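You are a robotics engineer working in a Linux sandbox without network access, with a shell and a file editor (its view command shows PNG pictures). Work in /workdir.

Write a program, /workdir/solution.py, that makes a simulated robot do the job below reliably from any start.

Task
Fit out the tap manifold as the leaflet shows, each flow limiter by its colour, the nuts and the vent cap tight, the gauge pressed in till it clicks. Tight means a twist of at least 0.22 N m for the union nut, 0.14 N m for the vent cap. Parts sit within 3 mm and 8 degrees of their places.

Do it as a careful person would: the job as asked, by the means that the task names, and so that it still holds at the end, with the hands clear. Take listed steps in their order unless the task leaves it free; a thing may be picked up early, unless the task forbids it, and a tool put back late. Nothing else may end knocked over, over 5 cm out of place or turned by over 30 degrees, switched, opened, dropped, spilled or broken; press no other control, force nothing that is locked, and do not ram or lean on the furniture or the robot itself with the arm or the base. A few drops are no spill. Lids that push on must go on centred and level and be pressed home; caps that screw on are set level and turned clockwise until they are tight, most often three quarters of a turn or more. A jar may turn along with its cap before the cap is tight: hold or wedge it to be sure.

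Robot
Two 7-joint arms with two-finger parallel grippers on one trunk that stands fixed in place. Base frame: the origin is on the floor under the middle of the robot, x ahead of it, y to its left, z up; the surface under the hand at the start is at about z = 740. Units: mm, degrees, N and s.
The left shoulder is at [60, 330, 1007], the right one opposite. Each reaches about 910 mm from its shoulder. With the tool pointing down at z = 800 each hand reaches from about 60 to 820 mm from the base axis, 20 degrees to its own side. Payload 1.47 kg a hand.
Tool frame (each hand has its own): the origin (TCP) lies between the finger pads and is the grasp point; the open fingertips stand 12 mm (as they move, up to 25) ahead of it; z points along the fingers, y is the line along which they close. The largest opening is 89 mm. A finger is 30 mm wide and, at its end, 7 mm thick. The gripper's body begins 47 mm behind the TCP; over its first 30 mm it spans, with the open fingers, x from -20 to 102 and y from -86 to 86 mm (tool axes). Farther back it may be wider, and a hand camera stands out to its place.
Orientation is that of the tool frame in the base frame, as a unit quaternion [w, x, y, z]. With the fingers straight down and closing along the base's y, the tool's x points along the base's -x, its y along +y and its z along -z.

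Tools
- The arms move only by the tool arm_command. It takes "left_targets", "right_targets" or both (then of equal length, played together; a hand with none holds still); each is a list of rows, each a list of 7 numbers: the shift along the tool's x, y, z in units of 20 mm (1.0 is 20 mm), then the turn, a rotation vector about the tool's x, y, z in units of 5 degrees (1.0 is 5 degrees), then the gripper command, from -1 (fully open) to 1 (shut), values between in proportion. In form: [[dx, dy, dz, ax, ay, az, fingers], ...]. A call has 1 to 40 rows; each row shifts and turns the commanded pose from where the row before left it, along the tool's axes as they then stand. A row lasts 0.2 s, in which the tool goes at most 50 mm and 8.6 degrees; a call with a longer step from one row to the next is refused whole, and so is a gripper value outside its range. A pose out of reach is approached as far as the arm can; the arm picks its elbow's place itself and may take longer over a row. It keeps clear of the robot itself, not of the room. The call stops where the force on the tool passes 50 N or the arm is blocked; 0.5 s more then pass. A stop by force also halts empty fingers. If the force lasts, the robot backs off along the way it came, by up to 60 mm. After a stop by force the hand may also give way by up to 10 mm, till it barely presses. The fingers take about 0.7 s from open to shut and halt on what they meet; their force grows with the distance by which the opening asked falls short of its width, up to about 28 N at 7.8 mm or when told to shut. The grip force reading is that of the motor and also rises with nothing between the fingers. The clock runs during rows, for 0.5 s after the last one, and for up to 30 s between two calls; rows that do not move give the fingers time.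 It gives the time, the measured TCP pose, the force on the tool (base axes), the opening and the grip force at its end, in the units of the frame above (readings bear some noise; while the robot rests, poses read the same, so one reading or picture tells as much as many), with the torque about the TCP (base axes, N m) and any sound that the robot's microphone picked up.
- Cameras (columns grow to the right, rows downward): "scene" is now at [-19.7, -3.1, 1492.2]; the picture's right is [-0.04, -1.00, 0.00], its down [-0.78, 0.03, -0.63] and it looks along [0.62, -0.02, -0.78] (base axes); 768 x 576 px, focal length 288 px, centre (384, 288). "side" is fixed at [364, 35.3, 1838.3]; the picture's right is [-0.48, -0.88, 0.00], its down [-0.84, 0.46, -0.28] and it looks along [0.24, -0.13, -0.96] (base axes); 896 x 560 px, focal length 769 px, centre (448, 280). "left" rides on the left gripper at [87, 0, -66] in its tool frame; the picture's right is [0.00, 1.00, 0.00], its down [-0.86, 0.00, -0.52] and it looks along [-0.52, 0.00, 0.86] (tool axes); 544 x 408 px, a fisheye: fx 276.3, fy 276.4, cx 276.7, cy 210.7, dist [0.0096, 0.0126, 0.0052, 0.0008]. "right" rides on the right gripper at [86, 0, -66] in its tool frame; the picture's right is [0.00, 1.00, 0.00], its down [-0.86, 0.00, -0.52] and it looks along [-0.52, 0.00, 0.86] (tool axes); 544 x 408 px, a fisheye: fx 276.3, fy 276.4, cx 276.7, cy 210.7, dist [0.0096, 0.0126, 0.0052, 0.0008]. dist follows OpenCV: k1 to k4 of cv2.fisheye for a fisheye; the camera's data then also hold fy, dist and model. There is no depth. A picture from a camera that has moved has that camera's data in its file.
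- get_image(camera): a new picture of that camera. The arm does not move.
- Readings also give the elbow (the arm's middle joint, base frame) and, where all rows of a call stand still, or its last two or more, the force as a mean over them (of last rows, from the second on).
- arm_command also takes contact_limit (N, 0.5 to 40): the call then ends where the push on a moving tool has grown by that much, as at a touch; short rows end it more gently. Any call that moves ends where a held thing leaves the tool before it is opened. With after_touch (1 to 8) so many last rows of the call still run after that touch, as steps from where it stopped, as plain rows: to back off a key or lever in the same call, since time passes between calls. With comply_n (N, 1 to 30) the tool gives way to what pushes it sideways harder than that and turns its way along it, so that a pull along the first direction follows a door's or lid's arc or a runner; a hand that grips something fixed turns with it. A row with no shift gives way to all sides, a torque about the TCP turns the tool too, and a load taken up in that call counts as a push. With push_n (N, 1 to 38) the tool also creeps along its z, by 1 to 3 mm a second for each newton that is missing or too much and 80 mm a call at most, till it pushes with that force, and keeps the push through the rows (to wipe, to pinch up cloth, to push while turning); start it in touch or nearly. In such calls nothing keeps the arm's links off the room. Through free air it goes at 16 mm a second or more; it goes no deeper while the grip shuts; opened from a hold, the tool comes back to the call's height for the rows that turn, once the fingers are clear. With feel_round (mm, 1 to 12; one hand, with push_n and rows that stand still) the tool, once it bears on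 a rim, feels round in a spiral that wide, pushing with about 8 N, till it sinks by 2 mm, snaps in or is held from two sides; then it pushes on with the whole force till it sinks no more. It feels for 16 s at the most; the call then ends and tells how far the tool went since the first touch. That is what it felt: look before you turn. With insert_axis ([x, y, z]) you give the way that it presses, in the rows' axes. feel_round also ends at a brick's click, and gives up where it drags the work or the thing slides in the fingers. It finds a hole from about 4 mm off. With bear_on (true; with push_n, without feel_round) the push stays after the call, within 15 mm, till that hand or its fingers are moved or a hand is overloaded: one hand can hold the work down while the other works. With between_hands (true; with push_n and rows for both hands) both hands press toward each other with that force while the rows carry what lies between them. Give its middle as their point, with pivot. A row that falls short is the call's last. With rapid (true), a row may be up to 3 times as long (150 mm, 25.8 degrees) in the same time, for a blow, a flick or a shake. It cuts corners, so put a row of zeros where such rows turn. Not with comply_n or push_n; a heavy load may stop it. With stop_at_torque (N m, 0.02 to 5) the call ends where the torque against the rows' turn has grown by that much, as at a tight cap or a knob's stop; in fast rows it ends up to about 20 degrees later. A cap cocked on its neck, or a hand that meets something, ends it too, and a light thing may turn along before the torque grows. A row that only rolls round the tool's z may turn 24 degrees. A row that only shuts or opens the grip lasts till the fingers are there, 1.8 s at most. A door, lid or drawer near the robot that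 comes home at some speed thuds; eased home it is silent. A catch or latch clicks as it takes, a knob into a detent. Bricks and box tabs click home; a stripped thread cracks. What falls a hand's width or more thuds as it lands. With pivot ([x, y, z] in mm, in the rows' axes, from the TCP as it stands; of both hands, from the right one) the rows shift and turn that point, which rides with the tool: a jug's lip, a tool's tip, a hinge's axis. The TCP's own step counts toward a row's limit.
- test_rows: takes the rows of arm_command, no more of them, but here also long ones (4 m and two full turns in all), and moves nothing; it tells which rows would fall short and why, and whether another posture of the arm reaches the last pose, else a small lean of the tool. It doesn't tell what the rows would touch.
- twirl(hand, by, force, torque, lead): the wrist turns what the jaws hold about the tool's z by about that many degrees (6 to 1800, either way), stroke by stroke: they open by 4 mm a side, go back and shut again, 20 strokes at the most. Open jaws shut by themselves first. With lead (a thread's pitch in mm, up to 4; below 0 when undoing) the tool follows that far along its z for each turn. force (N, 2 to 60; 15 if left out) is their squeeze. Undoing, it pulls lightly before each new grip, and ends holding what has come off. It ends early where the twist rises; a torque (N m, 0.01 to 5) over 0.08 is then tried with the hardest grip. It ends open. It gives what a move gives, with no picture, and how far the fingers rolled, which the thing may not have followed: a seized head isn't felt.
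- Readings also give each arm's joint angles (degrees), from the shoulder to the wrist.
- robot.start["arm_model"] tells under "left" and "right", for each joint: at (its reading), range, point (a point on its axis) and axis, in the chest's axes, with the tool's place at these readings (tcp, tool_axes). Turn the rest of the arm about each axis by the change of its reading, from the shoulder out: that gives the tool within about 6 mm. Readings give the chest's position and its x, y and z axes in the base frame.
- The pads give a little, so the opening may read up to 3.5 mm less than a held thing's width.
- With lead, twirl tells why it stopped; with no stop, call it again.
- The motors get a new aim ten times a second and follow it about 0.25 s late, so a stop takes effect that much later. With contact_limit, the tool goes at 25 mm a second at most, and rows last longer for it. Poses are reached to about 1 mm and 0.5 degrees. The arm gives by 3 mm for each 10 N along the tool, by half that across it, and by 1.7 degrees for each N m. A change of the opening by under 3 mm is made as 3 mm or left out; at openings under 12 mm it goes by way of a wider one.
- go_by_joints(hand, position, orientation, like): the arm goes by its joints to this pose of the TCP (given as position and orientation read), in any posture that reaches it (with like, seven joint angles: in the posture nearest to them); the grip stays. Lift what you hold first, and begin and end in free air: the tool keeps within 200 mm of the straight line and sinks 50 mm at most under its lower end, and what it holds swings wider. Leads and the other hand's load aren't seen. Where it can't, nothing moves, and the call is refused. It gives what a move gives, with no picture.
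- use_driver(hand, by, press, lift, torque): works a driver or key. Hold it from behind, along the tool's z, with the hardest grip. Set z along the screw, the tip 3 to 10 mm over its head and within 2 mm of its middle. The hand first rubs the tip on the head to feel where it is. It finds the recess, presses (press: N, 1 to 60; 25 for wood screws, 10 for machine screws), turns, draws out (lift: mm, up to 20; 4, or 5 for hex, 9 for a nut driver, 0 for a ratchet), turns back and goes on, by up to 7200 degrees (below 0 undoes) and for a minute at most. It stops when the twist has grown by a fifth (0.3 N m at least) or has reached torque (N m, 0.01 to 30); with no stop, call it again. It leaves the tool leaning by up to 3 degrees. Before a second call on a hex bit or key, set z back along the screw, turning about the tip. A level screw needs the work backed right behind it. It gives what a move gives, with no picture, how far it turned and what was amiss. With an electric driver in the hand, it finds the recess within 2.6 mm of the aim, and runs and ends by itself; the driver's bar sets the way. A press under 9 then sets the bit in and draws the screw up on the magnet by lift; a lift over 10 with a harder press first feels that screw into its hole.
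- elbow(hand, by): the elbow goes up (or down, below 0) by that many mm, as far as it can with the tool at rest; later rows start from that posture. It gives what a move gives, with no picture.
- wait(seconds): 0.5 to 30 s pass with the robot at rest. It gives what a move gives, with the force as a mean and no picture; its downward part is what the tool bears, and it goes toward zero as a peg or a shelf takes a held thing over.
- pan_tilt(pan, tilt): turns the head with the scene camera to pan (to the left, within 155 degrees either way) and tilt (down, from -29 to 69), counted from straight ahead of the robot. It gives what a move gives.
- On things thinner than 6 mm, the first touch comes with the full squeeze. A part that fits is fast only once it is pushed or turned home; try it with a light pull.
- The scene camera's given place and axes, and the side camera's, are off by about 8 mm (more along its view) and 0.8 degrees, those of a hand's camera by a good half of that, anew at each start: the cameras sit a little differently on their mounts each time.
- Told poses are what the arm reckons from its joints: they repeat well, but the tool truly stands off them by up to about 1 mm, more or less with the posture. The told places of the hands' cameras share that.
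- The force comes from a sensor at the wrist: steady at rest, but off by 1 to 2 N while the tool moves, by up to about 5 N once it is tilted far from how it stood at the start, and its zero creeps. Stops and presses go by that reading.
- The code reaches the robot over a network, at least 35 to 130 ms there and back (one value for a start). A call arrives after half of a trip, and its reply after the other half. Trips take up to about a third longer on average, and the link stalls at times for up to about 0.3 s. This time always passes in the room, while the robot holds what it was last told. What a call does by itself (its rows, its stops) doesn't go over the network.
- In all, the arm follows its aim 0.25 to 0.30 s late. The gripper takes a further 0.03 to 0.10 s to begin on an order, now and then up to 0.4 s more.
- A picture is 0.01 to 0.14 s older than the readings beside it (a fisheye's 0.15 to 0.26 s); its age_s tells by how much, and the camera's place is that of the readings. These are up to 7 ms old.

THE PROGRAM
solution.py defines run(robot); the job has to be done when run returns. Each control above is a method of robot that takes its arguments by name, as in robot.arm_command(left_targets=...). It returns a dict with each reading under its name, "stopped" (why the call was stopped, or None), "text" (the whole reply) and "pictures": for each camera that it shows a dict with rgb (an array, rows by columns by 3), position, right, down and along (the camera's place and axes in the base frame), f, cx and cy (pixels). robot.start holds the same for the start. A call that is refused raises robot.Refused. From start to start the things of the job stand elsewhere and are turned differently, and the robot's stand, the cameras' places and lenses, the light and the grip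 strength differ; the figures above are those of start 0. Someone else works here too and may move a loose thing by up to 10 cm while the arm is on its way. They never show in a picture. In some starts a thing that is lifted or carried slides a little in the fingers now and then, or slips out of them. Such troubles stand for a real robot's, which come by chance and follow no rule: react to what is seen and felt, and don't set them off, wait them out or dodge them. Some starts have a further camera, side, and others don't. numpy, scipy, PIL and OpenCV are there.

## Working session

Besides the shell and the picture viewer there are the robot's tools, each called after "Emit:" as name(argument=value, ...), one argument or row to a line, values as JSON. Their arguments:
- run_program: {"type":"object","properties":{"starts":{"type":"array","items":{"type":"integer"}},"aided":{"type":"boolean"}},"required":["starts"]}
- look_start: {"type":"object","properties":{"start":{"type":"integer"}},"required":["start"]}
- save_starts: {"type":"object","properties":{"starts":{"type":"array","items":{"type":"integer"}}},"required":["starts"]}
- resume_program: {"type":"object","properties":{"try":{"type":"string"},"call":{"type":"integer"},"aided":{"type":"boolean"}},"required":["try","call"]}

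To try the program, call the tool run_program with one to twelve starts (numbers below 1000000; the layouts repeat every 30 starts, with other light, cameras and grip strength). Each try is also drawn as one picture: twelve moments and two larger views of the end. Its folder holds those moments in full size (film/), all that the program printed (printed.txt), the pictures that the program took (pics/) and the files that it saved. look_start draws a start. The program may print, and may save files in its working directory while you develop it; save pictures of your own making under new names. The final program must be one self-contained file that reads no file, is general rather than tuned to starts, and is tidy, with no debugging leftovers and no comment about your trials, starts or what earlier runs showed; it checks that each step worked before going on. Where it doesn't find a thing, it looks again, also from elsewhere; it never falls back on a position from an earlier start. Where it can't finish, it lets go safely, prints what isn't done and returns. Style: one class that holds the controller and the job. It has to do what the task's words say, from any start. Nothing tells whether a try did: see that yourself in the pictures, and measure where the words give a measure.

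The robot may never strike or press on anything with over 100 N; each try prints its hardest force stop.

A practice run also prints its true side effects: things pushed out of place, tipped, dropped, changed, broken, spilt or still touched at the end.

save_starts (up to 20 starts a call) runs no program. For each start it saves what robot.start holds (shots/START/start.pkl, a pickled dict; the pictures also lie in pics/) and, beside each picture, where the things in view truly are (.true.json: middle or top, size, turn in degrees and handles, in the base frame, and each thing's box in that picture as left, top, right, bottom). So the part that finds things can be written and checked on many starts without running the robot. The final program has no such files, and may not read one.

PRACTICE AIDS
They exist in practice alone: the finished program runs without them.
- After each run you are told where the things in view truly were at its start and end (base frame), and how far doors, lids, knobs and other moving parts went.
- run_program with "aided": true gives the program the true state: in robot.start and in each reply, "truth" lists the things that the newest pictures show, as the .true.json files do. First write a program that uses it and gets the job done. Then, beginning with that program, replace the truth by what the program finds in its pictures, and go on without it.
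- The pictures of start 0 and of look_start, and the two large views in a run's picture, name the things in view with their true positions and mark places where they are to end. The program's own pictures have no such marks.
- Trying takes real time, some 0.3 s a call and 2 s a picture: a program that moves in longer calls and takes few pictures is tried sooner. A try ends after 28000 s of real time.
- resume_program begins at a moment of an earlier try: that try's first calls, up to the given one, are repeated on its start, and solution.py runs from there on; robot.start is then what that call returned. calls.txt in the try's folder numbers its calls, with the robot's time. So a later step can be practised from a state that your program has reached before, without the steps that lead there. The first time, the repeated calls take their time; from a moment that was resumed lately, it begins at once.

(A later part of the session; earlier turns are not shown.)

Emit:
run_program(
  starts=[30,31,32,33,34,35,36,37,38,39],
  aided=true,
)

```text
start 30: the program ran to its end; ended at 53 s after 48 calls; force stops 0; side effects: none; picture: runs/013_start30/film.png
truly, at the start (base frame, mm): mesh strainer middle [586.0, -69.0, 750.0], turned 119.0 degrees; green flow limiter middle [485.0, -173.0, 748.0], turned 85.0 degrees; hose tail middle [754.0, 159.0, 760.0], turned -25.0 degrees; mesh strainer middle [594.0, -207.0, 750.0], turned 133.0 degrees; orange flow limiter middle [432.0, -389.0, 748.0], turned 28.0 degrees; hose tail middle [432.0, 67.0, 760.0], turned 142.0 degrees; mesh strainer middle [767.0, 5.0, 750.0], turned -124.0 degrees; blue flow limiter middle [384.0, -225.0, 748.0], turned -61.0 degrees; hose tail middle [581.0, 284.0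, 760.0], turned 44.0 degrees; mesh strainer middle [592.0, 29.0, 750.0], turned -68.0 degrees; green flow limiter middle [500.0, -376.0, 748.0], turned -174.0 degrees; hose tail middle [495.0, 56.0, 760.0], turned -52.0 degrees; union nut middle [586.0, -118.0, 752.0], turned -61.0 degrees; union nut middle [578.0, -252.0, 752.0], turned 178.0 degrees; union nut middle [584.0, -338.0, 752.0], turned 165.0 degrees; union nut middle [691.0, -440.0, 752.0], turned -161.0 degrees
truly, at the end (base frame, mm): mesh strainer middle [586.0, -69.0, 750.0], turned 119.0 degrees; green flow limiter middle [485.0, -173.0, 748.0], turned 85.0 degrees; hose tail middle [754.0, 159.0, 760.0], turned -25.0 degrees; mesh strainer middle [594.0, -207.0, 750.0], turned 133.0 degrees; orange flow limiter middle [432.0, -389.0, 748.0], turned 28.0 degrees; hose tail middle [432.0, 67.0, 760.0], turned 142.0 degrees; mesh strainer middle [767.0, 5.0, 750.0], turned -124.0 degrees; blue flow limiter middle [384.0, -225.0, 748.0], turned -61.0 degrees; hose tail middle [581.0, 284.0, 760.0], turned 44.0 degrees; mesh strainer middle [592.0, 29.0, 750.0], turned -68.0 degrees; green flow limiter middle [500.0, -376.0, 748.0], turned -174.0 degrees; hose tail middle [495.0, 56.0, 760.0], turned -52.0 degrees; union nut middle [586.0, -118.0, 752.0], turned -61.0 degrees; union nut middle [578.0, -252.0, 752.0], turned 178.0 degrees; union nut middle [584.0, -338.0, 752.0], turned 165.0 degrees; union nut middle [691.0, -440.0, 752.0], turned -161.0 degrees
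jgo l [419.7 349.6 930.1] e [-0.3 -0.4  0.1] F [0.1, 0.0, -0.2] T [-0.01, -0.01, 0.02] op 19.6 0.1  []
    [ -2. -38.  -2. 169.   2.  19.  -5.] [-1.4, -38.1, -2.6, 168.7, 0.9, 19.4, -4.9] 2.0
jgo r [ 419.7 -349.6  929.7] e [-0.3  0.4 -0.3] F [-0.8, -1.7, -0.6] T [0.24, -0.14, 0.16] op 19.6 0.2  []
    [ -2. -38.  -2. 169.   2.  19.  -5.] [-1.5, -37.9, -2.5, 168.5, 1.9, 19.6, -5.6] 2.0
left [420, 350, 910] [-3.5, -34.6, 0.5, 170.6, 0.8, 13.9, -0.7]
left [580, 350, 910] [-4.2, 0.1, 1.9, 140.2, -1.1, 9.7, 1.2]
left [730, 350, 910] [-2.9, 24.9, 1.3, 105.8, -2.0, 19.3, 1.8]
left [730, 110, 910] [12.4, 31.3, 6.5, 96.0, -7.3, 23.0, 4.9]
left [580, 110, 910] [11.7, 7.7, 10.9, 130.8, -4.5, 11.8, 3.3]
left [420, 110, 910] [20.2, -19.0, 14.2, 158.8, 15.5, 10.3, -11.2]
jgo l [399.5 400.1 980. ] e [-0.5  0.1  0. ] F [-0.1, -0.3, -0.1] T [0.02, 0.0, 0.02] op 19.6 0.0  []
    [-10. -40.  -3. 156.   3.  45. -15.] [-9.9, -40.5, -4.0, 155.9, 3.2, 45.0, -15.2] 1.7
right [420, -350, 910] [-3.5, -34.6, 0.6, 170.4, 1.8, 14.3, -1.4]
right [580, -350, 910] [-3.6, 0.1, 1.5, 140.3, 0.3, 9.5, -0.1]
right [730, -350, 910] [-2.9, 24.8, 1.3, 105.9, -1.0, 19.3, 0.8]
right [730, -110, 910] [12.8, 31.2, 6.1, 95.9, -6.8, 23.2, 4.6]
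right [580, -110, 910] [12.2, 7.6, 10.4, 131.1, -4.1, 11.2, 2.8]
right [420, -110, 910] [21.4, -18.9, 12.8, 158.9, 14.8, 9.9, -10.8]
[-8.2, 30.2, 43.7, 118.6, 38.3, -38.5, -44.6]
jgo r [ 399.5 -400.   979.7] e [-0.5  0.  -0.3] F [-0.7, -1.3, -0.5] T [0.2, -0.11, 0.1] op 19.6 0.1  []
    [-10. -40.  -3. 156.   3.  45. -15.] [-10.2, -40.4, -3.5, 155.9, 3.1, 44.9, -15.0] 2.7

start 31: the program ran to its end; ended at 60 s after 48 calls; force stops 0; side effects: none; picture: runs/013_start31/film.png
truly, at the start (base frame, mm): mesh strainer middle [603.0, 45.0, 750.0], turned -102.0 degrees; green flow limiter middle [457.0, -143.0, 748.0], turned 142.0 degrees; hose tail middle [614.0, 374.0, 760.0], turned -94.0 degrees; mesh strainer middle [781.0, 414.0, 750.0], turned -51.0 degrees; orange flow limiter middle [631.0, -372.0, 748.0], turned -50.0 degrees; hose tail middle [458.0, 355.0, 760.0], turned 39.0 degrees; mesh strainer middle [739.0, 232.0, 750.0], turned 13.0 degrees; blue flow limiter middle [454.0, -103.0, 748.0], turned 99.0 degrees; hose tail middle [571.0, 360.0, 760.0], turned -89.0 degrees; mesh strainer middle [553.0, 263.0, 750.0], turned -176.0 degrees; green flow limiter middle [513.0, -174.0, 748.0], turned -15.0 degrees; hose tail middle [524.0, 66.0, 760.0], turned 30.0 degrees; union nut middle [543.0, -45.0, 752.0], turned -174.0 degrees; union nut middle [583.0, -148.0, 752.0], turned 173.0 degrees; union nut middle [698.0, -279.0, 752.0], turned -18.0 degrees; union nut middle [570.0, -212.0, 752.0], turned -96.0 degrees
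truly, at the end (base frame, mm): mesh strainer middle [603.0, 45.0, 750.0], turned -102.0 degrees; green flow limiter middle [457.0, -143.0, 748.0], turned 142.0 degrees; hose tail middle [614.0, 374.0, 760.0], turned -94.0 degrees; mesh strainer middle [781.0, 414.0, 750.0], turned -51.0 degrees; orange flow limiter middle [631.0, -372.0, 748.0], turned -50.0 degrees; hose tail middle [458.0, 355.0, 760.0], turned 39.0 degrees; mesh strainer middle [739.0, 232.0, 750.0], turned 13.0 degrees; blue flow limiter middle [454.0, -103.0, 748.0], turned 99.0 degrees; hose tail middle [571.0, 360.0, 760.0], turned -89.0 degrees; mesh strainer middle [553.0, 263.0, 750.0], turned -176.0 degrees; green flow limiter middle [513.0, -174.0, 748.0], turned -15.0 degrees; hose tail middle [524.0, 66.0, 760.0], turned 30.0 degrees; union nut middle [543.0, -45.0, 752.0], turned -174.0 degrees; union nut middle [583.0, -148.0, 752.0], turned 173.0 degrees; union nut middle [698.0, -279.0, 752.0], turned -18.0 degrees; union nut middle [570.0, -212.0, 752.0], turned -96.0 degrees
jgo l [420.3 349.8 930.2] e [ 0.3 -0.2  0.2] F [0.0, -0.4, -0.6] T [0.05, -0.05, 0.02] op 19.7 0.1  []
    [ -2. -38.  -2. 169.   2.  19.  -5.] [-2.2, -37.8, -1.5, 168.4, 1.8, 19.6, -5.0] 4.4
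jgo r [ 419.5 -350.4  930.2] e [-0.5 -0.4  0.2] F [0.1, -0.1, 0.0] T [0.01, 0.0, 0.02] op 19.9 0.0  []
    [ -2. -38.  -2. 169.   2.  19.  -5.] [-1.5, -38.0, -2.7, 168.4, 1.2, 19.9, -5.1] 2.2
left [420, 350, 910] [-4.0, -34.5, 1.3, 170.4, 1.7, 14.2, -1.3]
left [580, 350, 910] [-5.1, 0.1, 2.9, 140.3, 0.6, 9.5, -0.7]
left [730, 350, 910] [-3.5, 24.9, 1.9, 105.9, -2.2, 19.2, 1.9]
left [730, 110, 910] [11.7, 31.3, 7.2, 95.9, -7.5, 23.3, 4.7]
left [580, 110, 910] [11.4, 7.7, 10.9, 131.1, -5.8, 11.3, 4.6]
left [420, 110, 910] [20.6, -19.0, 13.8, 158.8, 17.3, 10.2, -12.8]
jgo l [400.8 400.  980.3] e [0.8 0.  0.3] F [0.3, -0.2, -0.5] T [0.03, -0.03, 0.01] op 19.7 0.1  []
    [-10. -40.  -3. 156.   3.  45. -15.] [-9.3, -40.3, -4.5, 155.8, 2.7, 44.9, -14.8] 1.7
right [420, -350, 910] [-3.5, -34.6, 0.5, 170.6, 1.0, 13.8, -0.9]
right [580, -350, 910] [-3.9, 0.1, 1.6, 140.3, -0.7, 9.6, 0.8]
right [730, -350, 910] [-2.9, 24.9, 1.2, 105.9, -1.6, 19.1, 1.4]
right [730, -110, 910] [12.3, 31.2, 6.5, 95.9, -6.9, 23.2, 4.4]
right [580, -110, 910] [12.0, 7.7, 10.5, 131.0, -4.9, 11.2, 3.8]
right [420, -110, 910] [21.1, -18.9, 13.2, 159.0, 15.6, 9.8, -11.4]
[-7.5, 30.1, 42.7, 118.5, 38.0, -38.2, -43.8]
jgo r [ 399.5 -399.8  980.5] e [-0.5  0.2  0.5] F [0.0, 0.1, 0.0] T [0.0, 0.02, 0.01] op 19.9 0.1  []
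    [-10. -40.  -3. 156.   3.  45. -15.] [-10.0, -40.6, -3.7, 155.9, 3.1, 45.0, -15.0] 2.6

start 32: the program ran to its end; ended at 59 s after 48 calls; force stops 0; side effects: none; picture: runs/013_start32/film.png
truly, at the start (base frame, mm): mesh strainer middle [572.0, 203.0, 750.0], turned -109.0 degrees; green flow limiter middle [515.0, -168.0, 748.0], turned 128.0 degrees; hose tail middle [550.0, 64.0, 760.0], turned -85.0 degrees; mesh strainer middle [407.0, 99.0, 750.0], turned 165.0 degrees; orange flow limiter middle [578.0, -341.0, 748.0], turned -147.0 degrees; hose tail middle [351.0, 303.0, 760.0], turned 50.0 degrees; mesh strainer middle [454.0, -11.0, 750.0], turned 5.0 degrees; blue flow limiter middle [512.0, -127.0, 748.0], turned -107.0 degrees; hose tail middle [749.0, 264.0, 760.0], turned 75.0 degrees; mesh strainer middle [416.0, 1.0, 750.0], turned -135.0 degrees; green flow limiter middle [653.0, -300.0, 748.0], turned 67.0 degrees; hose tail middle [597.0, -39.0, 760.0], turned -174.0 degrees; union nut middle [538.0, -52.0, 752.0], turned -89.0 degrees; union nut middle [593.0, -164.0, 752.0], turned -55.0 degrees; union nut middle [685.0, -356.0, 752.0], turned 160.0 degrees; union nut middle [674.0, -436.0, 752.0], turned -47.0 degrees
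truly, at the end (base frame, mm): mesh strainer middle [572.0, 203.0, 750.0], turned -109.0 degrees; green flow limiter middle [515.0, -168.0, 748.0], turned 128.0 degrees; hose tail middle [550.0, 64.0, 760.0], turned -85.0 degrees; mesh strainer middle [407.0, 99.0, 750.0], turned 165.0 degrees; orange flow limiter middle [578.0, -341.0, 748.0], turned -147.0 degrees; hose tail middle [351.0, 303.0, 760.0], turned 50.0 degrees; mesh strainer middle [454.0, -11.0, 750.0], turned 5.0 degrees; blue flow limiter middle [512.0, -127.0, 748.0], turned -107.0 degrees; hose tail middle [749.0, 264.0, 760.0], turned 75.0 degrees; mesh strainer middle [416.0, 1.0, 750.0], turned -135.0 degrees; green flow limiter middle [653.0, -300.0, 748.0], turned 67.0 degrees; hose tail middle [597.0, -39.0, 760.0], turned -174.0 degrees; union nut middle [538.0, -52.0, 752.0], turned -89.0 degrees; union nut middle [593.0, -164.0, 752.0], turned -55.0 degrees; union nut middle [685.0, -356.0, 752.0], turned 160.0 degrees; union nut middle [674.0, -436.0, 752.0], turned -47.0 degrees
jgo l [420.  350.1 929.8] e [ 0.   0.1 -0.2] F [-0.1, -0.3, -0.1] T [0.01, -0.02, 0.04] op 19.6 0.0  []
    [ -2. -38.  -2. 169.   2.  19.  -5.] [-1.7, -37.9, -2.3, 168.5, 2.0, 19.6, -5.4] 2.1
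jgo r [ 419.5 -350.   930.1] e [-0.5  0.   0.1] F [0.1, -2.3, -0.6] T [0.29, -0.03, 0.15] op 19.6 0.0  []
    [ -2. -38.  -2. 169.   2.  19.  -5.] [-1.7, -38.1, -2.3, 168.7, 1.2, 19.4, -4.9] 2.1
left [420, 350, 910] [-3.5, -34.6, 0.6, 170.4, 1.9, 14.2, -1.5]
left [580, 350, 910] [-5.2, 0.1, 3.0, 140.3, -0.4, 9.7, 0.2]
left [730, 350, 910] [-4.1, 24.9, 2.5, 106.0, -2.8, 19.1, 1.9]
left [730, 110, 910] [11.5, 31.3, 7.4, 96.0, -8.2, 23.0, 5.4]
left [580, 110, 910] [10.7, 7.8, 11.8, 130.7, -5.8, 11.6, 4.6]
left [420, 110, 910] [20.2, -18.9, 14.3, 158.8, 17.2, 10.1, -12.5]
jgo l [400.  400.  980.2] e [0.  0.  0.2] F [0.3, 0.0, 0.1] T [-0.02, 0.03, 0.0] op 19.6 0.1  []
    [-10. -40.  -3. 156.   3.  45. -15.] [-9.5, -40.5, -4.1, 155.9, 2.5, 44.9, -14.5] 1.8
right [420, -350, 910] [-3.6, -34.6, 0.7, 170.6, 1.1, 14.0, -0.9]
right [580, -350, 910] [-4.3, 0.1, 2.0, 140.2, -0.8, 9.8, 0.9]
right [730, -350, 910] [-3.0, 25.0, 1.4, 105.8, -1.9, 19.4, 1.6]
right [730, -110, 910] [12.3, 31.2, 6.6, 96.0, -7.3, 23.2, 4.9]
right [580, -110, 910] [11.9, 7.5, 10.7, 131.1, -4.8, 11.6, 3.8]
right [420, -110, 910] [20.8, -18.9, 13.5, 158.7, 16.0, 10.2, -11.5]
[-9.0, 30.6, 44.5, 118.6, 38.0, -38.8, -45.1]
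jgo r [ 399.7 -399.8  980.6] e [-0.3  0.2  0.6] F [-0.1, -1.5, -0.4] T [0.22, -0.04, 0.07] op 19.6 0.0  []
    [-10. -40.  -3. 156.   3.  45. -15.] [-10.1, -40.5, -3.6, 155.8, 3.2, 45.1, -15.1] 2.9

start 33: the program ran to its end; ended at 57 s after 48 calls; force stops 0; side effects: none; picture: runs/013_start33/film.png
truly, at the start (base frame, mm): mesh strainer middle [596.0, 316.0, 750.0], turned 48.0 degrees; green flow limiter middle [451.0, -175.0, 748.0], turned -18.0 degrees; hose tail middle [598.0, 102.0, 760.0], turned 151.0 degrees; mesh strainer middle [600.0, -29.0, 750.0], turned -47.0 degrees; orange flow limiter middle [635.0, -292.0, 748.0], turned -6.0 degrees; hose tail middle [455.0, 8.0, 760.0], turned 22.0 degrees; mesh strainer middle [510.0, 120.0, 750.0], turned -136.0 degrees; blue flow limiter middle [510.0, -223.0, 748.0], turned -13.0 degrees; hose tail middle [768.0, 48.0, 760.0], turned -74.0 degrees; mesh strainer middle [597.0, -120.0, 750.0], turned -157.0 degrees; green flow limiter middle [587.0, -310.0, 748.0], turned 94.0 degrees; hose tail middle [764.0, -141.0, 760.0], turned 76.0 degrees; union nut middle [531.0, -130.0, 752.0], turned -58.0 degrees; union nut middle [585.0, -199.0, 752.0], turned -111.0 degrees; union nut middle [681.0, -299.0, 752.0], turned -88.0 degrees; union nut middle [738.0, -444.0, 752.0], turned -105.0 degrees
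truly, at the end (base frame, mm): mesh strainer middle [596.0, 316.0, 750.0], turned 48.0 degrees; green flow limiter middle [451.0, -175.0, 748.0], turned -18.0 degrees; hose tail middle [598.0, 102.0, 760.0], turned 151.0 degrees; mesh strainer middle [600.0, -29.0, 750.0], turned -47.0 degrees; orange flow limiter middle [635.0, -292.0, 748.0], turned -6.0 degrees; hose tail middle [455.0, 8.0, 760.0], turned 22.0 degrees; mesh strainer middle [510.0, 120.0, 750.0], turned -136.0 degrees; blue flow limiter middle [510.0, -223.0, 748.0], turned -13.0 degrees; hose tail middle [768.0, 48.0, 760.0], turned -74.0 degrees; mesh strainer middle [597.0, -120.0, 750.0], turned -157.0 degrees; green flow limiter middle [587.0, -310.0, 748.0], turned 94.0 degrees; hose tail middle [764.0, -141.0, 760.0], turned 76.0 degrees; union nut middle [531.0, -130.0, 752.0], turned -58.0 degrees; union nut middle [585.0, -199.0, 752.0], turned -111.0 degrees; union nut middle [681.0, -299.0, 752.0], turned -88.0 degrees; union nut middle [738.0, -444.0, 752.0], turned -105.0 degrees
jgo l [419.7 349.9 929.8] e [-0.3 -0.1 -0.2] F [0.2, 1.2, 1.3] T [-0.14, 0.13, -0.08] op 19.6 0.1  []
    [ -2. -38.  -2. 169.   2.  19.  -5.] [-1.5, -38.0, -2.7, 168.6, 2.0, 19.6, -5.9] 2.0
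jgo r [ 420.  -349.9  929.4] e [ 0.   0.1 -0.6] F [-0.4, -0.1, 0.2] T [0.04, -0.04, 0.02] op 19.6 0.1  []
    [ -2. -38.  -2. 169.   2.  19.  -5.] [-1.7, -37.8, -2.3, 168.5, 1.8, 19.4, -5.3] 2.0
left [420, 350, 910] [-3.6, -34.5, 0.8, 170.4, 1.9, 14.2, -1.2]
left [580, 350, 910] [-5.2, 0.1, 2.9, 140.4, -0.8, 9.4, 0.7]
left [730, 350, 910] [-4.0, 25.0, 2.4, 105.7, -3.0, 19.4, 2.1]
left [730, 110, 910] [11.5, 31.4, 7.4, 95.8, -8.3, 23.4, 5.5]
left [580, 110, 910] [11.0, 7.7, 11.6, 130.8, -6.1, 11.8, 5.0]
left [420, 110, 910] [20.4, -18.8, 14.0, 158.7, 16.8, 10.0, -12.2]
jgo l [400.4 400.3 980.3] e [0.4 0.3 0.3] F [-0.1, 0.8, 1.2] T [-0.11, 0.06, -0.04] op 19.6 0.1  []
    [-10. -40.  -3. 156.   3.  45. -15.] [-9.2, -40.4, -4.5, 155.8, 2.2, 44.9, -14.6] 1.9
right [420, -350, 910] [-3.4, -34.5, 0.6, 170.5, 1.7, 13.9, -1.4]
right [580, -350, 910] [-3.8, 0.1, 1.6, 140.2, 0.4, 9.8, -0.1]
right [730, -350, 910] [-2.8, 25.0, 1.1, 105.8, -1.0, 19.4, 0.9]
right [730, -110, 910] [13.0, 31.2, 5.8, 95.7, -7.0, 23.5, 4.9]
right [580, -110, 910] [12.5, 7.6, 10.1, 130.9, -4.7, 11.7, 3.9]
right [420, -110, 910] [21.0, -19.0, 13.2, 158.9, 15.0, 10.1, -10.9]
[-8.4, 30.2, 43.8, 118.7, 38.3, -38.5, -44.3]
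jgo r [ 399.6 -399.6  980. ] e [-0.4  0.4  0. ] F [-0.3, -0.3, 0.4] T [0.05, -0.02, 0.02] op 19.6 0.0  []
    [-10. -40.  -3. 156.   3.  45. -15.] [-10.3, -40.5, -3.4, 155.9, 3.3, 45.0, -15.2] 2.8

start 34: the program ran to its end; ended at 55 s after 48 calls; force stops 0; side effects: none; picture: runs/013_start34/film.png
truly, at the start (base frame, mm): mesh strainer middle [743.0, 107.0, 750.0], turned -41.0 degrees; green flow limiter middle [420.0, 3.0, 748.0], turned 18.0 degrees; hose tail middle [606.0, -23.0, 760.0], turned -92.0 degrees; mesh strainer middle [621.0, 46.0, 750.0], turned -88.0 degrees; orange flow limiter middle [418.0, -192.0, 748.0], turned 160.0 degrees; hose tail middle [530.0, 363.0, 760.0], turned -25.0 degrees; mesh strainer middle [572.0, 204.0, 750.0], turned 21.0 degrees; blue flow limiter middle [506.0, -75.0, 748.0], turned -115.0 degrees; hose tail middle [543.0, 267.0, 760.0], turned -108.0 degrees; mesh strainer middle [583.0, 27.0, 750.0], turned 49.0 degrees; green flow limiter middle [448.0, -105.0, 748.0], turned 75.0 degrees; hose tail middle [774.0, 59.0, 760.0], turned 24.0 degrees; union nut middle [513.0, 66.0, 752.0], turned 38.0 degrees; union nut middle [554.0, -87.0, 752.0], turned 167.0 degrees; union nut middle [551.0, -188.0, 752.0], turned 120.0 degrees; union nut middle [557.0, -276.0, 752.0], turned 58.0 degrees
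truly, at the end (base frame, mm): mesh strainer middle [743.0, 107.0, 750.0], turned -41.0 degrees; green flow limiter middle [420.0, 3.0, 748.0], turned 18.0 degrees; hose tail middle [606.0, -23.0, 760.0], turned -92.0 degrees; mesh strainer middle [621.0, 46.0, 750.0], turned -88.0 degrees; orange flow limiter middle [418.0, -192.0, 748.0], turned 160.0 degrees; hose tail middle [530.0, 363.0, 760.0], turned -25.0 degrees; mesh strainer middle [572.0, 204.0, 750.0], turned 21.0 degrees; blue flow limiter middle [506.0, -75.0, 748.0], turned -115.0 degrees; hose tail middle [543.0, 267.0, 760.0], turned -108.0 degrees; mesh strainer middle [583.0, 27.0, 750.0], turned 49.0 degrees; green flow limiter middle [448.0, -105.0, 748.0], turned 75.0 degrees; hose tail middle [774.0, 59.0, 760.0], turned 24.0 degrees; union nut middle [513.0, 66.0, 752.0], turned 38.0 degrees; union nut middle [554.0, -87.0, 752.0], turned 167.0 degrees; union nut middle [551.0, -188.0, 752.0], turned 120.0 degrees; union nut middle [557.0, -276.0, 752.0], turned 58.0 degrees
jgo l [420.4 350.2 930.2] e [0.4 0.2 0.2] F [-0.3, 0.3, 0.2] T [-0.05, -0.03, -0.03] op 20.5 0.0  []
    [ -2. -38.  -2. 169.   2.  19.  -5.] [-1.6, -37.9, -2.4, 168.6, 1.3, 19.3, -5.0] 2.0
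jgo r [ 420.  -349.8  930.3] e [0.  0.2 0.3] F [-0.2, 0.4, 0.3] T [-0.05, 0.01, -0.03] op 19.5 0.1  []
    [ -2. -38.  -2. 169.   2.  19.  -5.] [-1.5, -38.0, -2.6, 168.6, 1.3, 19.4, -5.0] 2.0
left [420, 350, 910] [-3.6, -34.6, 0.8, 170.6, 1.1, 13.8, -0.7]
left [580, 350, 910] [-4.4, 0.1, 2.2, 140.1, 0.1, 9.9, -0.3]
left [730, 350, 910] [-3.5, 24.7, 1.9, 106.2, -2.0, 19.1, 1.2]
left [730, 110, 910] [12.3, 31.3, 6.6, 96.0, -7.6, 23.1, 5.2]
left [580, 110, 910] [11.4, 7.8, 11.1, 130.7, -4.9, 11.8, 3.7]
left [420, 110, 910] [20.8, -18.9, 13.5, 158.7, 15.9, 10.1, -11.5]
jgo l [400.1 400.1 981. ] e [0.1 0.1 1. ] F [-0.1, 0.5, -0.4] T [-0.08, -0.02, -0.03] op 20.5 0.0  []
    [-10. -40.  -3. 156.   3.  45. -15.] [-10.0, -40.3, -4.0, 155.6, 3.2, 45.2, -15.5] 1.6
right [420, -350, 910] [-3.5, -34.4, 0.6, 170.4, 1.2, 14.1, -0.9]
right [580, -350, 910] [-3.7, 0.1, 1.5, 140.3, 1.3, 9.6, -1.3]
right [730, -350, 910] [-2.9, 25.0, 1.3, 105.7, -0.5, 19.4, 0.1]
right [730, -110, 910] [12.7, 31.3, 6.2, 96.0, -6.3, 22.9, 4.2]
right [580, -110, 910] [12.7, 7.6, 9.9, 130.9, -4.3, 11.7, 3.2]
right [420, -110, 910] [21.6, -18.8, 12.5, 158.9, 15.2, 10.0, -11.0]
[-7.3, 29.6, 42.2, 118.9, 37.7, -38.0, -43.2]
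jgo r [ 399.3 -399.8  980.1] e [-0.7  0.2  0.1] F [-0.3, 0.2, 0.1] T [-0.04, -0.03, -0.01] op 19.5 0.0  []
    [-10. -40.  -3. 156.   3.  45. -15.] [-10.0, -40.7, -3.8, 156.0, 3.2, 45.0, -15.4] 2.8

start 35: the program ran to its end; ended at 57 s after 48 calls; force stops 0; side effects: none; picture: runs/013_start35/film.png
truly, at the start (base frame, mm): mesh strainer middle [608.0, 171.0, 750.0], turned 126.0 degrees; green flow limiter middle [503.0, 0.0, 748.0], turned 23.0 degrees; hose tail middle [469.0, 377.0, 760.0], turned -112.0 degrees; mesh strainer middle [438.0, 138.0, 750.0], turned -91.0 degrees; orange flow limiter middle [614.0, -320.0, 748.0], turned -144.0 degrees; hose tail middle [535.0, 354.0, 760.0], turned -65.0 degrees; mesh strainer middle [759.0, 170.0, 750.0], turned -139.0 degrees; blue flow limiter middle [515.0, -67.0, 748.0], turned -68.0 degrees; hose tail middle [617.0, 372.0, 760.0], turned 26.0 degrees; mesh strainer middle [792.0, 248.0, 750.0], turned 28.0 degrees; green flow limiter middle [534.0, -254.0, 748.0], turned 24.0 degrees; hose tail middle [519.0, 129.0, 760.0], turned 151.0 degrees; union nut middle [582.0, 51.0, 752.0], turned 148.0 degrees; union nut middle [585.0, -47.0, 752.0], turned 24.0 degrees; union nut middle [648.0, -191.0, 752.0], turned -68.0 degrees; union nut middle [677.0, -330.0, 752.0], turned 26.0 degrees
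truly, at the end (base frame, mm): mesh strainer middle [608.0, 171.0, 750.0], turned 126.0 degrees; green flow limiter middle [503.0, 0.0, 748.0], turned 23.0 degrees; hose tail middle [469.0, 377.0, 760.0], turned -112.0 degrees; mesh strainer middle [438.0, 138.0, 750.0], turned -91.0 degrees; orange flow limiter middle [614.0, -320.0, 748.0], turned -144.0 degrees; hose tail middle [535.0, 354.0, 760.0], turned -65.0 degrees; mesh strainer middle [759.0, 170.0, 750.0], turned -139.0 degrees; blue flow limiter middle [515.0, -67.0, 748.0], turned -68.0 degrees; hose tail middle [617.0, 372.0, 760.0], turned 26.0 degrees; mesh strainer middle [792.0, 248.0, 750.0], turned 28.0 degrees; green flow limiter middle [534.0, -254.0, 748.0], turned 24.0 degrees; hose tail middle [519.0, 129.0, 760.0], turned 151.0 degrees; union nut middle [582.0, 51.0, 752.0], turned 148.0 degrees; union nut middle [585.0, -47.0, 752.0], turned 24.0 degrees; union nut middle [648.0, -191.0, 752.0], turned -68.0 degrees; union nut middle [677.0, -330.0, 752.0], turned 26.0 degrees
jgo l [420.2 349.9 929.5] e [ 0.2 -0.1 -0.5] F [-0.1, 0.0, -0.2] T [0.01, -0.02, -0.01] op 19.6 0.0  []
    [ -2. -38.  -2. 169.   2.  19.  -5.] [-1.5, -37.8, -2.6, 168.6, 1.4, 19.4, -5.0] 2.0
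jgo r [ 419.9 -350.2  930.3] e [-0.1 -0.2  0.3] F [-0.1, -0.6, 0.2] T [0.07, -0.01, 0.05] op 19.6 0.0  []
    [ -2. -38.  -2. 169.   2.  19.  -5.] [-1.5, -38.1, -2.7, 168.7, 1.2, 19.3, -5.1] 2.0
left [420, 350, 910] [-3.5, -34.5, 0.5, 170.5, 1.2, 14.0, -0.8]
left [580, 350, 910] [-3.6, 0.1, 1.4, 140.1, 0.8, 10.0, -0.8]
left [730, 350, 910] [-2.9, 24.9, 1.3, 105.9, -0.7, 19.2, 0.3]
left [730, 110, 910] [13.2, 31.3, 5.7, 95.8, -6.8, 23.2, 4.9]
left [580, 110, 910] [12.5, 7.6, 10.1, 130.9, -4.4, 11.8, 3.5]
left [420, 110, 910] [21.2, -19.0, 13.0, 159.0, 15.1, 9.9, -10.8]
jgo l [399.9 400.3 980.4] e [-0.1  0.3  0.4] F [0.0, -0.1, 0.2] T [0.01, 0.0, -0.01] op 19.6 0.1  []
    [-10. -40.  -3. 156.   3.  45. -15.] [-9.8, -40.3, -4.0, 155.7, 3.0, 45.2, -15.3] 1.8
right [420, -350, 910] [-3.6, -34.5, 0.8, 170.6, 1.0, 13.8, -0.6]
right [580, -350, 910] [-3.8, 0.1, 1.6, 140.1, 0.3, 9.9, -0.4]
right [730, -350, 910] [-3.3, 24.7, 1.6, 106.0, -1.1, 19.2, 0.5]
right [730, -110, 910] [12.5, 31.3, 6.3, 95.8, -6.8, 23.1, 4.5]
right [580, -110, 910] [12.1, 7.8, 10.6, 130.6, -4.7, 11.9, 3.7]
right [420, -110, 910] [20.6, -18.8, 13.6, 158.7, 15.8, 10.2, -11.5]
[-7.4, 29.9, 42.7, 118.5, 38.3, -38.2, -44.0]
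jgo r [ 399.6 -400.2  980.2] e [-0.4 -0.2  0.2] F [-0.2, -0.2, 0.1] T [0.02, -0.02, 0.01] op 19.6 0.0  []
    [-10. -40.  -3. 156.   3.  45. -15.] [-10.1, -40.4, -3.8, 155.8, 3.3, 45.0, -15.4] 2.7

start 36: the program ran to its end; ended at 58 s after 48 calls; force stops 0; side effects: none; picture: runs/013_start36/film.png
truly, at the start (base frame, mm): mesh strainer middle [487.0, 49.0, 750.0], turned 157.0 degrees; green flow limiter middle [541.0, -14.0, 748.0], turned -117.0 degrees; hose tail middle [534.0, 140.0, 760.0], turned 97.0 degrees; mesh strainer middle [500.0, 217.0, 750.0], turned 28.0 degrees; orange flow limiter middle [520.0, -273.0, 748.0], turned -146.0 degrees; hose tail middle [780.0, 254.0, 760.0], turned 134.0 degrees; mesh strainer middle [614.0, 371.0, 750.0], turned 145.0 degrees; blue flow limiter middle [593.0, -124.0, 748.0], turned 27.0 degrees; hose tail middle [768.0, -98.0, 760.0], turned 95.0 degrees; mesh strainer middle [619.0, 115.0, 750.0], turned -57.0 degrees; green flow limiter middle [408.0, -148.0, 748.0], turned -104.0 degrees; hose tail middle [543.0, 274.0, 760.0], turned 83.0 degrees; union nut middle [562.0, 45.0, 752.0], turned -49.0 degrees; union nut middle [582.0, -73.0, 752.0], turned -140.0 degrees; union nut middle [638.0, -227.0, 752.0], turned -95.0 degrees; union nut middle [574.0, -235.0, 752.0], turned -121.0 degrees
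truly, at the end (base frame, mm): mesh strainer middle [487.0, 49.0, 750.0], turned 157.0 degrees; green flow limiter middle [541.0, -14.0, 748.0], turned -117.0 degrees; hose tail middle [534.0, 140.0, 760.0], turned 97.0 degrees; mesh strainer middle [500.0, 217.0, 750.0], turned 28.0 degrees; orange flow limiter middle [520.0, -273.0, 748.0], turned -146.0 degrees; hose tail middle [780.0, 254.0, 760.0], turned 134.0 degrees; mesh strainer middle [614.0, 371.0, 750.0], turned 145.0 degrees; blue flow limiter middle [593.0, -124.0, 748.0], turned 27.0 degrees; hose tail middle [768.0, -98.0, 760.0], turned 95.0 degrees; mesh strainer middle [619.0, 115.0, 750.0], turned -57.0 degrees; green flow limiter middle [408.0, -148.0, 748.0], turned -104.0 degrees; hose tail middle [543.0, 274.0, 760.0], turned 83.0 degrees; union nut middle [562.0, 45.0, 752.0], turned -49.0 degrees; union nut middle [582.0, -73.0, 752.0], turned -140.0 degrees; union nut middle [638.0, -227.0, 752.0], turned -95.0 degrees; union nut middle [574.0, -235.0, 752.0], turned -121.0 degrees
jgo l [420.4 350.2 930.1] e [0.4 0.2 0.1] F [-0.3, -0.1, 0.1] T [0.01, -0.02, 0.0] op 19.7 0.1  []
    [ -2. -38.  -2. 169.   2.  19.  -5.] [-1.7, -37.8, -2.4, 168.5, 1.6, 19.4, -5.2] 2.0
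jgo r [ 420.2 -350.2  930.4] e [ 0.2 -0.2  0.4] F [-0.1, 0.0, -0.1] T [0.0, -0.01, 0.0] op 19.7 0.1  []
    [ -2. -38.  -2. 169.   2.  19.  -5.] [-1.4, -38.0, -2.7, 168.6, 1.4, 19.4, -5.3] 2.0
left [420, 350, 910] [-3.5, -34.5, 0.5, 170.6, 1.4, 13.9, -1.3]
left [580, 350, 910] [-3.8, 0.2, 1.5, 140.2, -0.1, 9.7, 0.3]
left [730, 350, 910] [-2.8, 24.9, 1.1, 105.7, -1.2, 19.5, 1.1]
left [730, 110, 910] [12.4, 31.3, 6.5, 95.8, -6.6, 23.4, 4.1]
left [580, 110, 910] [12.0, 7.7, 10.5, 130.8, -4.3, 11.4, 3.2]
left [420, 110, 910] [21.0, -18.8, 13.2, 158.9, 15.2, 9.8, -11.1]
jgo l [400.6 400.2 980.7] e [0.6 0.2 0.7] F [-0.3, 0.2, 0.0] T [-0.03, -0.05, -0.01] op 19.7 0.1  []
    [-10. -40.  -3. 156.   3.  45. -15.] [-9.8, -40.3, -4.1, 155.7, 3.0, 44.9, -15.1] 1.7
right [420, -350, 910] [-3.4, -34.4, 0.5, 170.4, 1.3, 14.1, -1.0]
right [580, -350, 910] [-3.6, 0.1, 1.4, 140.3, 1.3, 9.5, -1.2]
right [730, -350, 910] [-2.4, 25.0, 0.7, 105.7, -1.2, 19.5, 0.7]
right [730, -110, 910] [13.1, 31.3, 5.7, 95.8, -6.7, 23.3, 4.6]
right [580, -110, 910] [13.0, 7.6, 9.6, 130.8, -4.8, 11.8, 3.8]
right [420, -110, 910] [21.9, -18.9, 12.1, 159.0, 14.7, 9.8, -10.7]
[-7.5, 30.0, 42.6, 118.9, 37.5, -38.5, -43.1]
jgo r [ 399.8 -400.7  979.7] e [-0.2 -0.7 -0.3] F [-0.4, -0.1, -0.1] T [0.02, -0.06, 0.01] op 19.7 0.1  []
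    [-10. -40.  -3. 156.   3.  45. -15.] [-10.2, -40.3, -3.7, 155.8, 3.3, 45.0, -15.5] 2.7

start 37: the program ran to its end; ended at 65 s after 48 calls; force stops 0; side effects: none; picture: runs/013_start37/film.png
truly, at the start (base frame, mm): mesh strainer middle [636.0, 333.0, 750.0], turned 7.0 degrees; green flow limiter middle [554.0, -2.0, 748.0], turned -51.0 degrees; hose tail middle [555.0, 466.0, 760.0], turned 155.0 degrees; mesh strainer middle [543.0, 345.0, 750.0], turned 110.0 degrees; orange flow limiter middle [373.0, -137.0, 748.0], turned -130.0 degrees; hose tail middle [469.0, 117.0, 760.0], turned -52.0 degrees; mesh strainer middle [595.0, 355.0, 750.0], turned -78.0 degrees; blue flow limiter middle [483.0, -72.0, 748.0], turned -23.0 degrees; hose tail middle [578.0, 301.0, 760.0], turned 132.0 degrees; mesh strainer middle [758.0, -70.0, 750.0], turned 169.0 degrees; green flow limiter middle [500.0, -189.0, 748.0], turned -154.0 degrees; hose tail middle [532.0, 233.0, 760.0], turned 120.0 degrees; union nut middle [546.0, 71.0, 752.0], turned 101.0 degrees; union nut middle [564.0, -52.0, 752.0], turned -69.0 degrees; union nut middle [573.0, -186.0, 752.0], turned 153.0 degrees; union nut middle [603.0, -246.0, 752.0], turned 10.0 degrees
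truly, at the end (base frame, mm): mesh strainer middle [636.0, 333.0, 750.0], turned 7.0 degrees; green flow limiter middle [554.0, -2.0, 748.0], turned -51.0 degrees; hose tail middle [555.0, 466.0, 760.0], turned 155.0 degrees; mesh strainer middle [543.0, 345.0, 750.0], turned 110.0 degrees; orange flow limiter middle [373.0, -137.0, 748.0], turned -130.0 degrees; hose tail middle [469.0, 117.0, 760.0], turned -52.0 degrees; mesh strainer middle [595.0, 355.0, 750.0], turned -78.0 degrees; blue flow limiter middle [483.0, -72.0, 748.0], turned -23.0 degrees; hose tail middle [578.0, 301.0, 760.0], turned 132.0 degrees; mesh strainer middle [758.0, -70.0, 750.0], turned 169.0 degrees; green flow limiter middle [500.0, -189.0, 748.0], turned -154.0 degrees; hose tail middle [532.0, 233.0, 760.0], turned 120.0 degrees; union nut middle [546.0, 71.0, 752.0], turned 101.0 degrees; union nut middle [564.0, -52.0, 752.0], turned -69.0 degrees; union nut middle [573.0, -186.0, 752.0], turned 153.0 degrees; union nut middle [603.0, -246.0, 752.0], turned 10.0 degrees
jgo l [420.  349.8 929. ] e [ 0.  -0.2 -1. ] F [0.0, 0.0, 0.2] T [0.01, 0.02, 0.01] op 19.7 0.1  []
    [ -2. -38.  -2. 169.   2.  19.  -5.] [-2.2, -37.8, -1.5, 168.7, 2.7, 19.3, -6.0] 4.3
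jgo r [ 420.1 -350.3  930.1] e [ 0.1 -0.3  0.1] F [-0.2, 0.3, 0.1] T [-0.04, -0.02, 0.0] op 19.7 0.1  []
    [ -2. -38.  -2. 169.   2.  19.  -5.] [-1.7, -37.9, -2.4, 168.6, 2.0, 19.3, -5.7] 2.5
left [420, 350, 910] [-3.8, -34.6, 1.2, 170.6, 2.7, 13.9, -2.1]
left [580, 350, 910] [-4.9, 0.1, 2.7, 140.2, 0.0, 9.7, 0.2]
left [730, 350, 910] [-3.7, 24.8, 2.0, 105.8, -2.0, 19.4, 1.7]
left [730, 110, 910] [12.0, 31.4, 6.9, 95.8, -7.7, 23.2, 5.1]
left [580, 110, 910] [10.9, 7.6, 11.5, 130.9, -4.6, 11.8, 3.4]
left [420, 110, 910] [20.2, -19.0, 14.3, 158.9, 16.7, 10.0, -12.0]
jgo l [400.  399.9 980.3] e [ 0.  -0.1  0.3] F [0.1, -0.1, -0.2] T [0.02, 0.01, 0.0] op 19.7 0.1  []
    [-10. -40.  -3. 156.   3.  45. -15.] [-9.3, -40.4, -4.3, 155.8, 2.2, 45.1, -14.6] 1.8
right [420, -350, 910] [-3.7, -34.7, 1.0, 170.5, 1.9, 14.1, -1.3]
right [580, -350, 910] [-4.6, 0.0, 2.2, 140.2, -1.0, 9.8, 0.7]
right [730, -350, 910] [-3.8, 24.8, 2.1, 106.0, -2.5, 19.2, 1.8]
right [730, -110, 910] [12.0, 31.4, 7.0, 95.8, -8.1, 23.2, 5.5]
right [580, -110, 910] [11.1, 7.6, 11.3, 130.8, -5.5, 12.0, 4.2]
right [420, -110, 910] [20.3, -19.0, 14.1, 159.0, 16.1, 9.7, -11.6]
[-8.7, 30.5, 44.5, 118.4, 38.9, -38.5, -45.3]
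jgo r [ 399.3 -399.7  980.4] e [-0.7  0.3  0.4] F [-0.5, -0.4, 0.1] T [0.06, -0.06, 0.03] op 19.7 0.0  []
    [-10. -40.  -3. 156.   3.  45. -15.] [-10.3, -40.5, -3.5, 155.8, 3.4, 45.2, -15.1] 2.6

start 38: the program ran to its end; ended at 51 s after 48 calls; force stops 0; side effects: none; picture: runs/013_start38/film.png
truly, at the start (base frame, mm): mesh strainer middle [472.0, 140.0, 750.0], turned -143.0 degrees; green flow limiter middle [464.0, -77.0, 748.0], turned -128.0 degrees; hose tail middle [590.0, 182.0, 760.0], turned -89.0 degrees; mesh strainer middle [762.0, 29.0, 750.0], turned -77.0 degrees; orange flow limiter middle [635.0, -374.0, 748.0], turned 157.0 degrees; hose tail middle [539.0, 281.0, 760.0], turned 72.0 degrees; mesh strainer middle [420.0, 248.0, 750.0], turned 158.0 degrees; blue flow limiter middle [506.0, -127.0, 748.0], turned 147.0 degrees; hose tail middle [581.0, 235.0, 760.0], turned 80.0 degrees; mesh strainer middle [598.0, 47.0, 750.0], turned 42.0 degrees; green flow limiter middle [497.0, -172.0, 748.0], turned 165.0 degrees; hose tail middle [522.0, 62.0, 760.0], turned 82.0 degrees; union nut middle [556.0, -49.0, 752.0], turned 104.0 degrees; union nut middle [562.0, -136.0, 752.0], turned -94.0 degrees; union nut middle [608.0, -247.0, 752.0], turned 0.0 degrees; union nut middle [622.0, -307.0, 752.0], turned 18.0 degrees
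truly, at the end (base frame, mm): mesh strainer middle [472.0, 140.0, 750.0], turned -143.0 degrees; green flow limiter middle [464.0, -77.0, 748.0], turned -128.0 degrees; hose tail middle [590.0, 182.0, 760.0], turned -89.0 degrees; mesh strainer middle [762.0, 29.0, 750.0], turned -77.0 degrees; orange flow limiter middle [635.0, -374.0, 748.0], turned 157.0 degrees; hose tail middle [539.0, 281.0, 760.0], turned 72.0 degrees; mesh strainer middle [420.0, 248.0, 750.0], turned 158.0 degrees; blue flow limiter middle [506.0, -127.0, 748.0], turned 147.0 degrees; hose tail middle [581.0, 235.0, 760.0], turned 80.0 degrees; mesh strainer middle [598.0, 47.0, 750.0], turned 42.0 degrees; green flow limiter middle [497.0, -172.0, 748.0], turned 165.0 degrees; hose tail middle [522.0, 62.0, 760.0], turned 82.0 degrees; union nut middle [556.0, -49.0, 752.0], turned 104.0 degrees; union nut middle [562.0, -136.0, 752.0], turned -94.0 degrees; union nut middle [608.0, -247.0, 752.0], turned 0.0 degrees; union nut middle [622.0, -307.0, 752.0], turned 18.0 degrees
jgo l [419.5 350.2 930. ] e [-0.5  0.2  0. ] F [0.4, 0.6, -0.1] T [-0.1, 0.05, -0.05] op 19.8 0.1  []
    [ -2. -38.  -2. 169.   2.  19.  -5.] [-1.6, -38.1, -2.6, 168.7, 1.9, 19.5, -5.5] 2.0
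jgo r [ 419.8 -350.2  929.6] e [-0.2 -0.2 -0.4] F [0.3, 0.4, -0.1] T [-0.06, -0.05, -0.08] op 19.8 0.1  []
    [ -2. -38.  -2. 169.   2.  19.  -5.] [-1.4, -37.9, -2.9, 168.6, 1.8, 19.5, -5.9] 1.9
left [420, 350, 910] [-3.6, -34.6, 0.7, 170.6, 1.6, 13.9, -1.3]
left [580, 350, 910] [-4.0, 0.1, 1.8, 140.3, 1.1, 9.7, -1.1]
left [730, 350, 910] [-2.8, 24.9, 1.1, 105.8, -1.2, 19.3, 1.2]
left [730, 110, 910] [12.7, 31.3, 6.2, 95.8, -7.0, 23.2, 4.5]
left [580, 110, 910] [12.8, 7.6, 9.8, 130.9, -5.1, 11.7, 4.1]
left [420, 110, 910] [21.8, -18.9, 12.3, 159.1, 15.1, 9.6, -11.2]
jgo l [399.5 400.4 979.8] e [-0.5  0.4 -0.2] F [0.5, 0.2, -0.5] T [-0.04, 0.04, -0.01] op 19.8 0.0  []
    [-10. -40.  -3. 156.   3.  45. -15.] [-9.5, -40.7, -4.5, 156.2, 2.7, 44.6, -15.1] 1.5
right [420, -350, 910] [-3.4, -34.6, 0.3, 170.5, 1.7, 14.1, -1.5]
right [580, -350, 910] [-3.7, 0.2, 1.5, 140.0, 0.2, 10.0, 0.2]
right [730, -350, 910] [-2.7, 25.0, 1.0, 105.5, -1.0, 19.6, 1.0]
right [730, -110, 910] [13.1, 31.3, 5.8, 95.7, -6.9, 23.4, 4.8]
right [580, -110, 910] [12.7, 7.6, 9.9, 130.8, -4.5, 11.9, 3.7]
right [420, -110, 910] [21.7, -18.8, 12.4, 159.0, 15.2, 9.9, -11.0]
[-7.2, 29.8, 42.2, 118.8, 37.8, -38.3, -43.4]
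jgo r [ 400.1 -400.1  979.5] e [ 0.1 -0.1 -0.5] F [0.0, 0.2, 0.1] T [-0.04, -0.05, -0.05] op 19.8 0.1  []
    [-10. -40.  -3. 156.   3.  45. -15.] [-10.2, -40.3, -3.6, 155.9, 3.2, 44.8, -15.5] 2.7

start 39: the program ran to its end; ended at 52 s after 48 calls; force stops 0; side effects: none; picture: runs/013_start39/film.png
truly, at the start (base frame, mm): mesh strainer middle [596.0, 172.0, 750.0], turned 48.0 degrees; green flow limiter middle [505.0, 49.0, 748.0], turned -109.0 degrees; hose tail middle [578.0, 389.0, 760.0], turned -163.0 degrees; mesh strainer middle [511.0, 417.0, 750.0], turned 41.0 degrees; orange flow limiter middle [487.0, -252.0, 748.0], turned 60.0 degrees; hose tail middle [794.0, 56.0, 760.0], turned -154.0 degrees; mesh strainer middle [628.0, -16.0, 750.0], turned -112.0 degrees; blue flow limiter middle [521.0, -165.0, 748.0], turned -59.0 degrees; hose tail middle [484.0, -114.0, 760.0], turned 97.0 degrees; mesh strainer middle [553.0, 94.0, 750.0], turned -151.0 degrees; green flow limiter middle [477.0, -207.0, 748.0], turned -108.0 degrees; hose tail middle [819.0, 318.0, 760.0], turned 85.0 degrees; union nut middle [576.0, -99.0, 752.0], turned -88.0 degrees; union nut middle [574.0, -182.0, 752.0], turned -30.0 degrees; union nut middle [594.0, -243.0, 752.0], turned -152.0 degrees; union nut middle [691.0, -328.0, 752.0], turned 37.0 degrees
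truly, at the end (base frame, mm): mesh strainer middle [596.0, 172.0, 750.0], turned 48.0 degrees; green flow limiter middle [505.0, 49.0, 748.0], turned -109.0 degrees; hose tail middle [578.0, 389.0, 760.0], turned -163.0 degrees; mesh strainer middle [511.0, 417.0, 750.0], turned 41.0 degrees; orange flow limiter middle [487.0, -252.0, 748.0], turned 60.0 degrees; hose tail middle [794.0, 56.0, 760.0], turned -154.0 degrees; mesh strainer middle [628.0, -16.0, 750.0], turned -112.0 degrees; blue flow limiter middle [521.0, -165.0, 748.0], turned -59.0 degrees; hose tail middle [484.0, -114.0, 760.0], turned 97.0 degrees; mesh strainer middle [553.0, 94.0, 750.0], turned -151.0 degrees; green flow limiter middle [477.0, -207.0, 748.0], turned -108.0 degrees; hose tail middle [819.0, 318.0, 760.0], turned 85.0 degrees; union nut middle [576.0, -99.0, 752.0], turned -88.0 degrees; union nut middle [574.0, -182.0, 752.0], turned -30.0 degrees; union nut middle [594.0, -243.0, 752.0], turned -152.0 degrees; union nut middle [691.0, -328.0, 752.0], turned 37.0 degrees
jgo l [419.8 350.5 929.3] e [-0.2  0.5 -0.7] F [0.2, -0.3, 0.4] T [0.04, 0.06, 0.05] op 19.6 0.1  []
    [ -2. -38.  -2. 169.   2.  19.  -5.] [-1.2, -37.9, -3.1, 168.6, 1.0, 19.4, -5.0] 1.9
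jgo r [ 420.1 -350.5  930.2] e [ 0.1 -0.5  0.2] F [0.0, 0.1, 0.1] T [0.0, 0.0, 0.01] op 20.3 0.1  []
    [ -2. -38.  -2. 169.   2.  19.  -5.] [-1.8, -38.0, -2.3, 168.6, 1.9, 19.5, -5.4] 2.0
left [420, 350, 910] [-3.3, -34.6, 0.2, 170.5, 0.9, 14.1, -0.6]
left [580, 350, 910] [-3.6, 0.1, 1.3, 140.5, -1.0, 9.3, 0.9]
left [730, 350, 910] [-2.9, 24.9, 1.2, 105.9, -1.8, 19.2, 1.5]
left [730, 110, 910] [12.6, 31.3, 6.3, 95.8, -7.2, 23.2, 5.0]
left [580, 110, 910] [12.0, 7.7, 10.6, 130.9, -4.8, 11.7, 3.7]
left [420, 110, 910] [20.5, -19.0, 13.7, 158.9, 15.5, 10.3, -11.2]
jgo l [399.8 400.4 979.8] e [-0.2  0.4 -0.2] F [0.0, -0.2, 0.2] T [0.03, 0.02, 0.02] op 19.6 0.0  []
    [-10. -40.  -3. 156.   3.  45. -15.] [-9.8, -40.5, -4.0, 156.0, 2.9, 44.9, -15.3] 1.7
right [420, -350, 910] [-3.4, -34.6, 0.5, 170.6, 1.8, 13.9, -1.6]
right [580, -350, 910] [-3.7, -0.1, 1.5, 140.3, 0.4, 9.9, -0.2]
right [730, -350, 910] [-2.8, 24.8, 1.1, 106.0, -0.8, 19.3, 0.7]
right [730, -110, 910] [12.9, 31.4, 5.9, 95.7, -6.7, 23.3, 4.5]
right [580, -110, 910] [12.5, 7.6, 10.1, 130.9, -4.4, 11.6, 3.3]
right [420, -110, 910] [21.1, -18.8, 13.1, 158.7, 15.5, 10.1, -11.3]
[-7.7, 29.8, 42.9, 118.7, 38.0, -38.0, -44.1]
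jgo r [ 399.3 -399.7  979.8] e [-0.7  0.3 -0.2] F [0.1, 0.3, 0.3] T [-0.03, 0.02, -0.01] op 20.3 0.0  []
    [-10. -40.  -3. 156.   3.  45. -15.] [-10.2, -40.4, -3.5, 155.9, 3.2, 45.1, -15.0] 2.5
```

```bash
cd /workdir; cat > ds.py <<'EOF'
from geo import *
import re, os
def load(s):
    d=sorted(glob.glob(f'runs/01[345]_start{s}'))[0]
    return [pickle.load(open(f,'rb')) for f in sorted(glob.glob(d+'/p0*.pkl'))]
def things(D):
    T=[]
    for d in D:
        for t in d['truth'] or []:
            if not any(t['name']==u['name'] and np.hypot(*np.subtract(t['centre'],u['centre'])[:2])<3 for u in T): T.append(t)
    return T
EOF
python -c "
from ds import *
D=load(30)
ims=[d['pic']['rgb'] for d in D[:12]]
cv2.imwrite('tmp/a.png',np.vstack([np.hstack([ims[i] for i in r]) for r in ((2,3,9,8),(1,4,10,7),(0,5,11,6))])[...,::-1])
cv2.imwrite('tmp/b.png',np.vstack([np.hstack([load(s)[12]['pic']['rgb'][:260] for s in r]) for r in ((30,31,32),(33,34,35),(36,37,38))])[...,::-1])
print(len(things(D)),[t['name'] for t in things(D)])
"
```

```text
16 ['mesh strainer', 'green flow limiter', 'hose tail', 'mesh strainer', 'orange flow limiter', 'hose tail', 'mesh strainer', 'blue flow limiter', 'hose tail', 'mesh strainer', 'green flow limiter', 'hose tail', 'union nut', 'union nut', 'union nut', 'union nut']
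```

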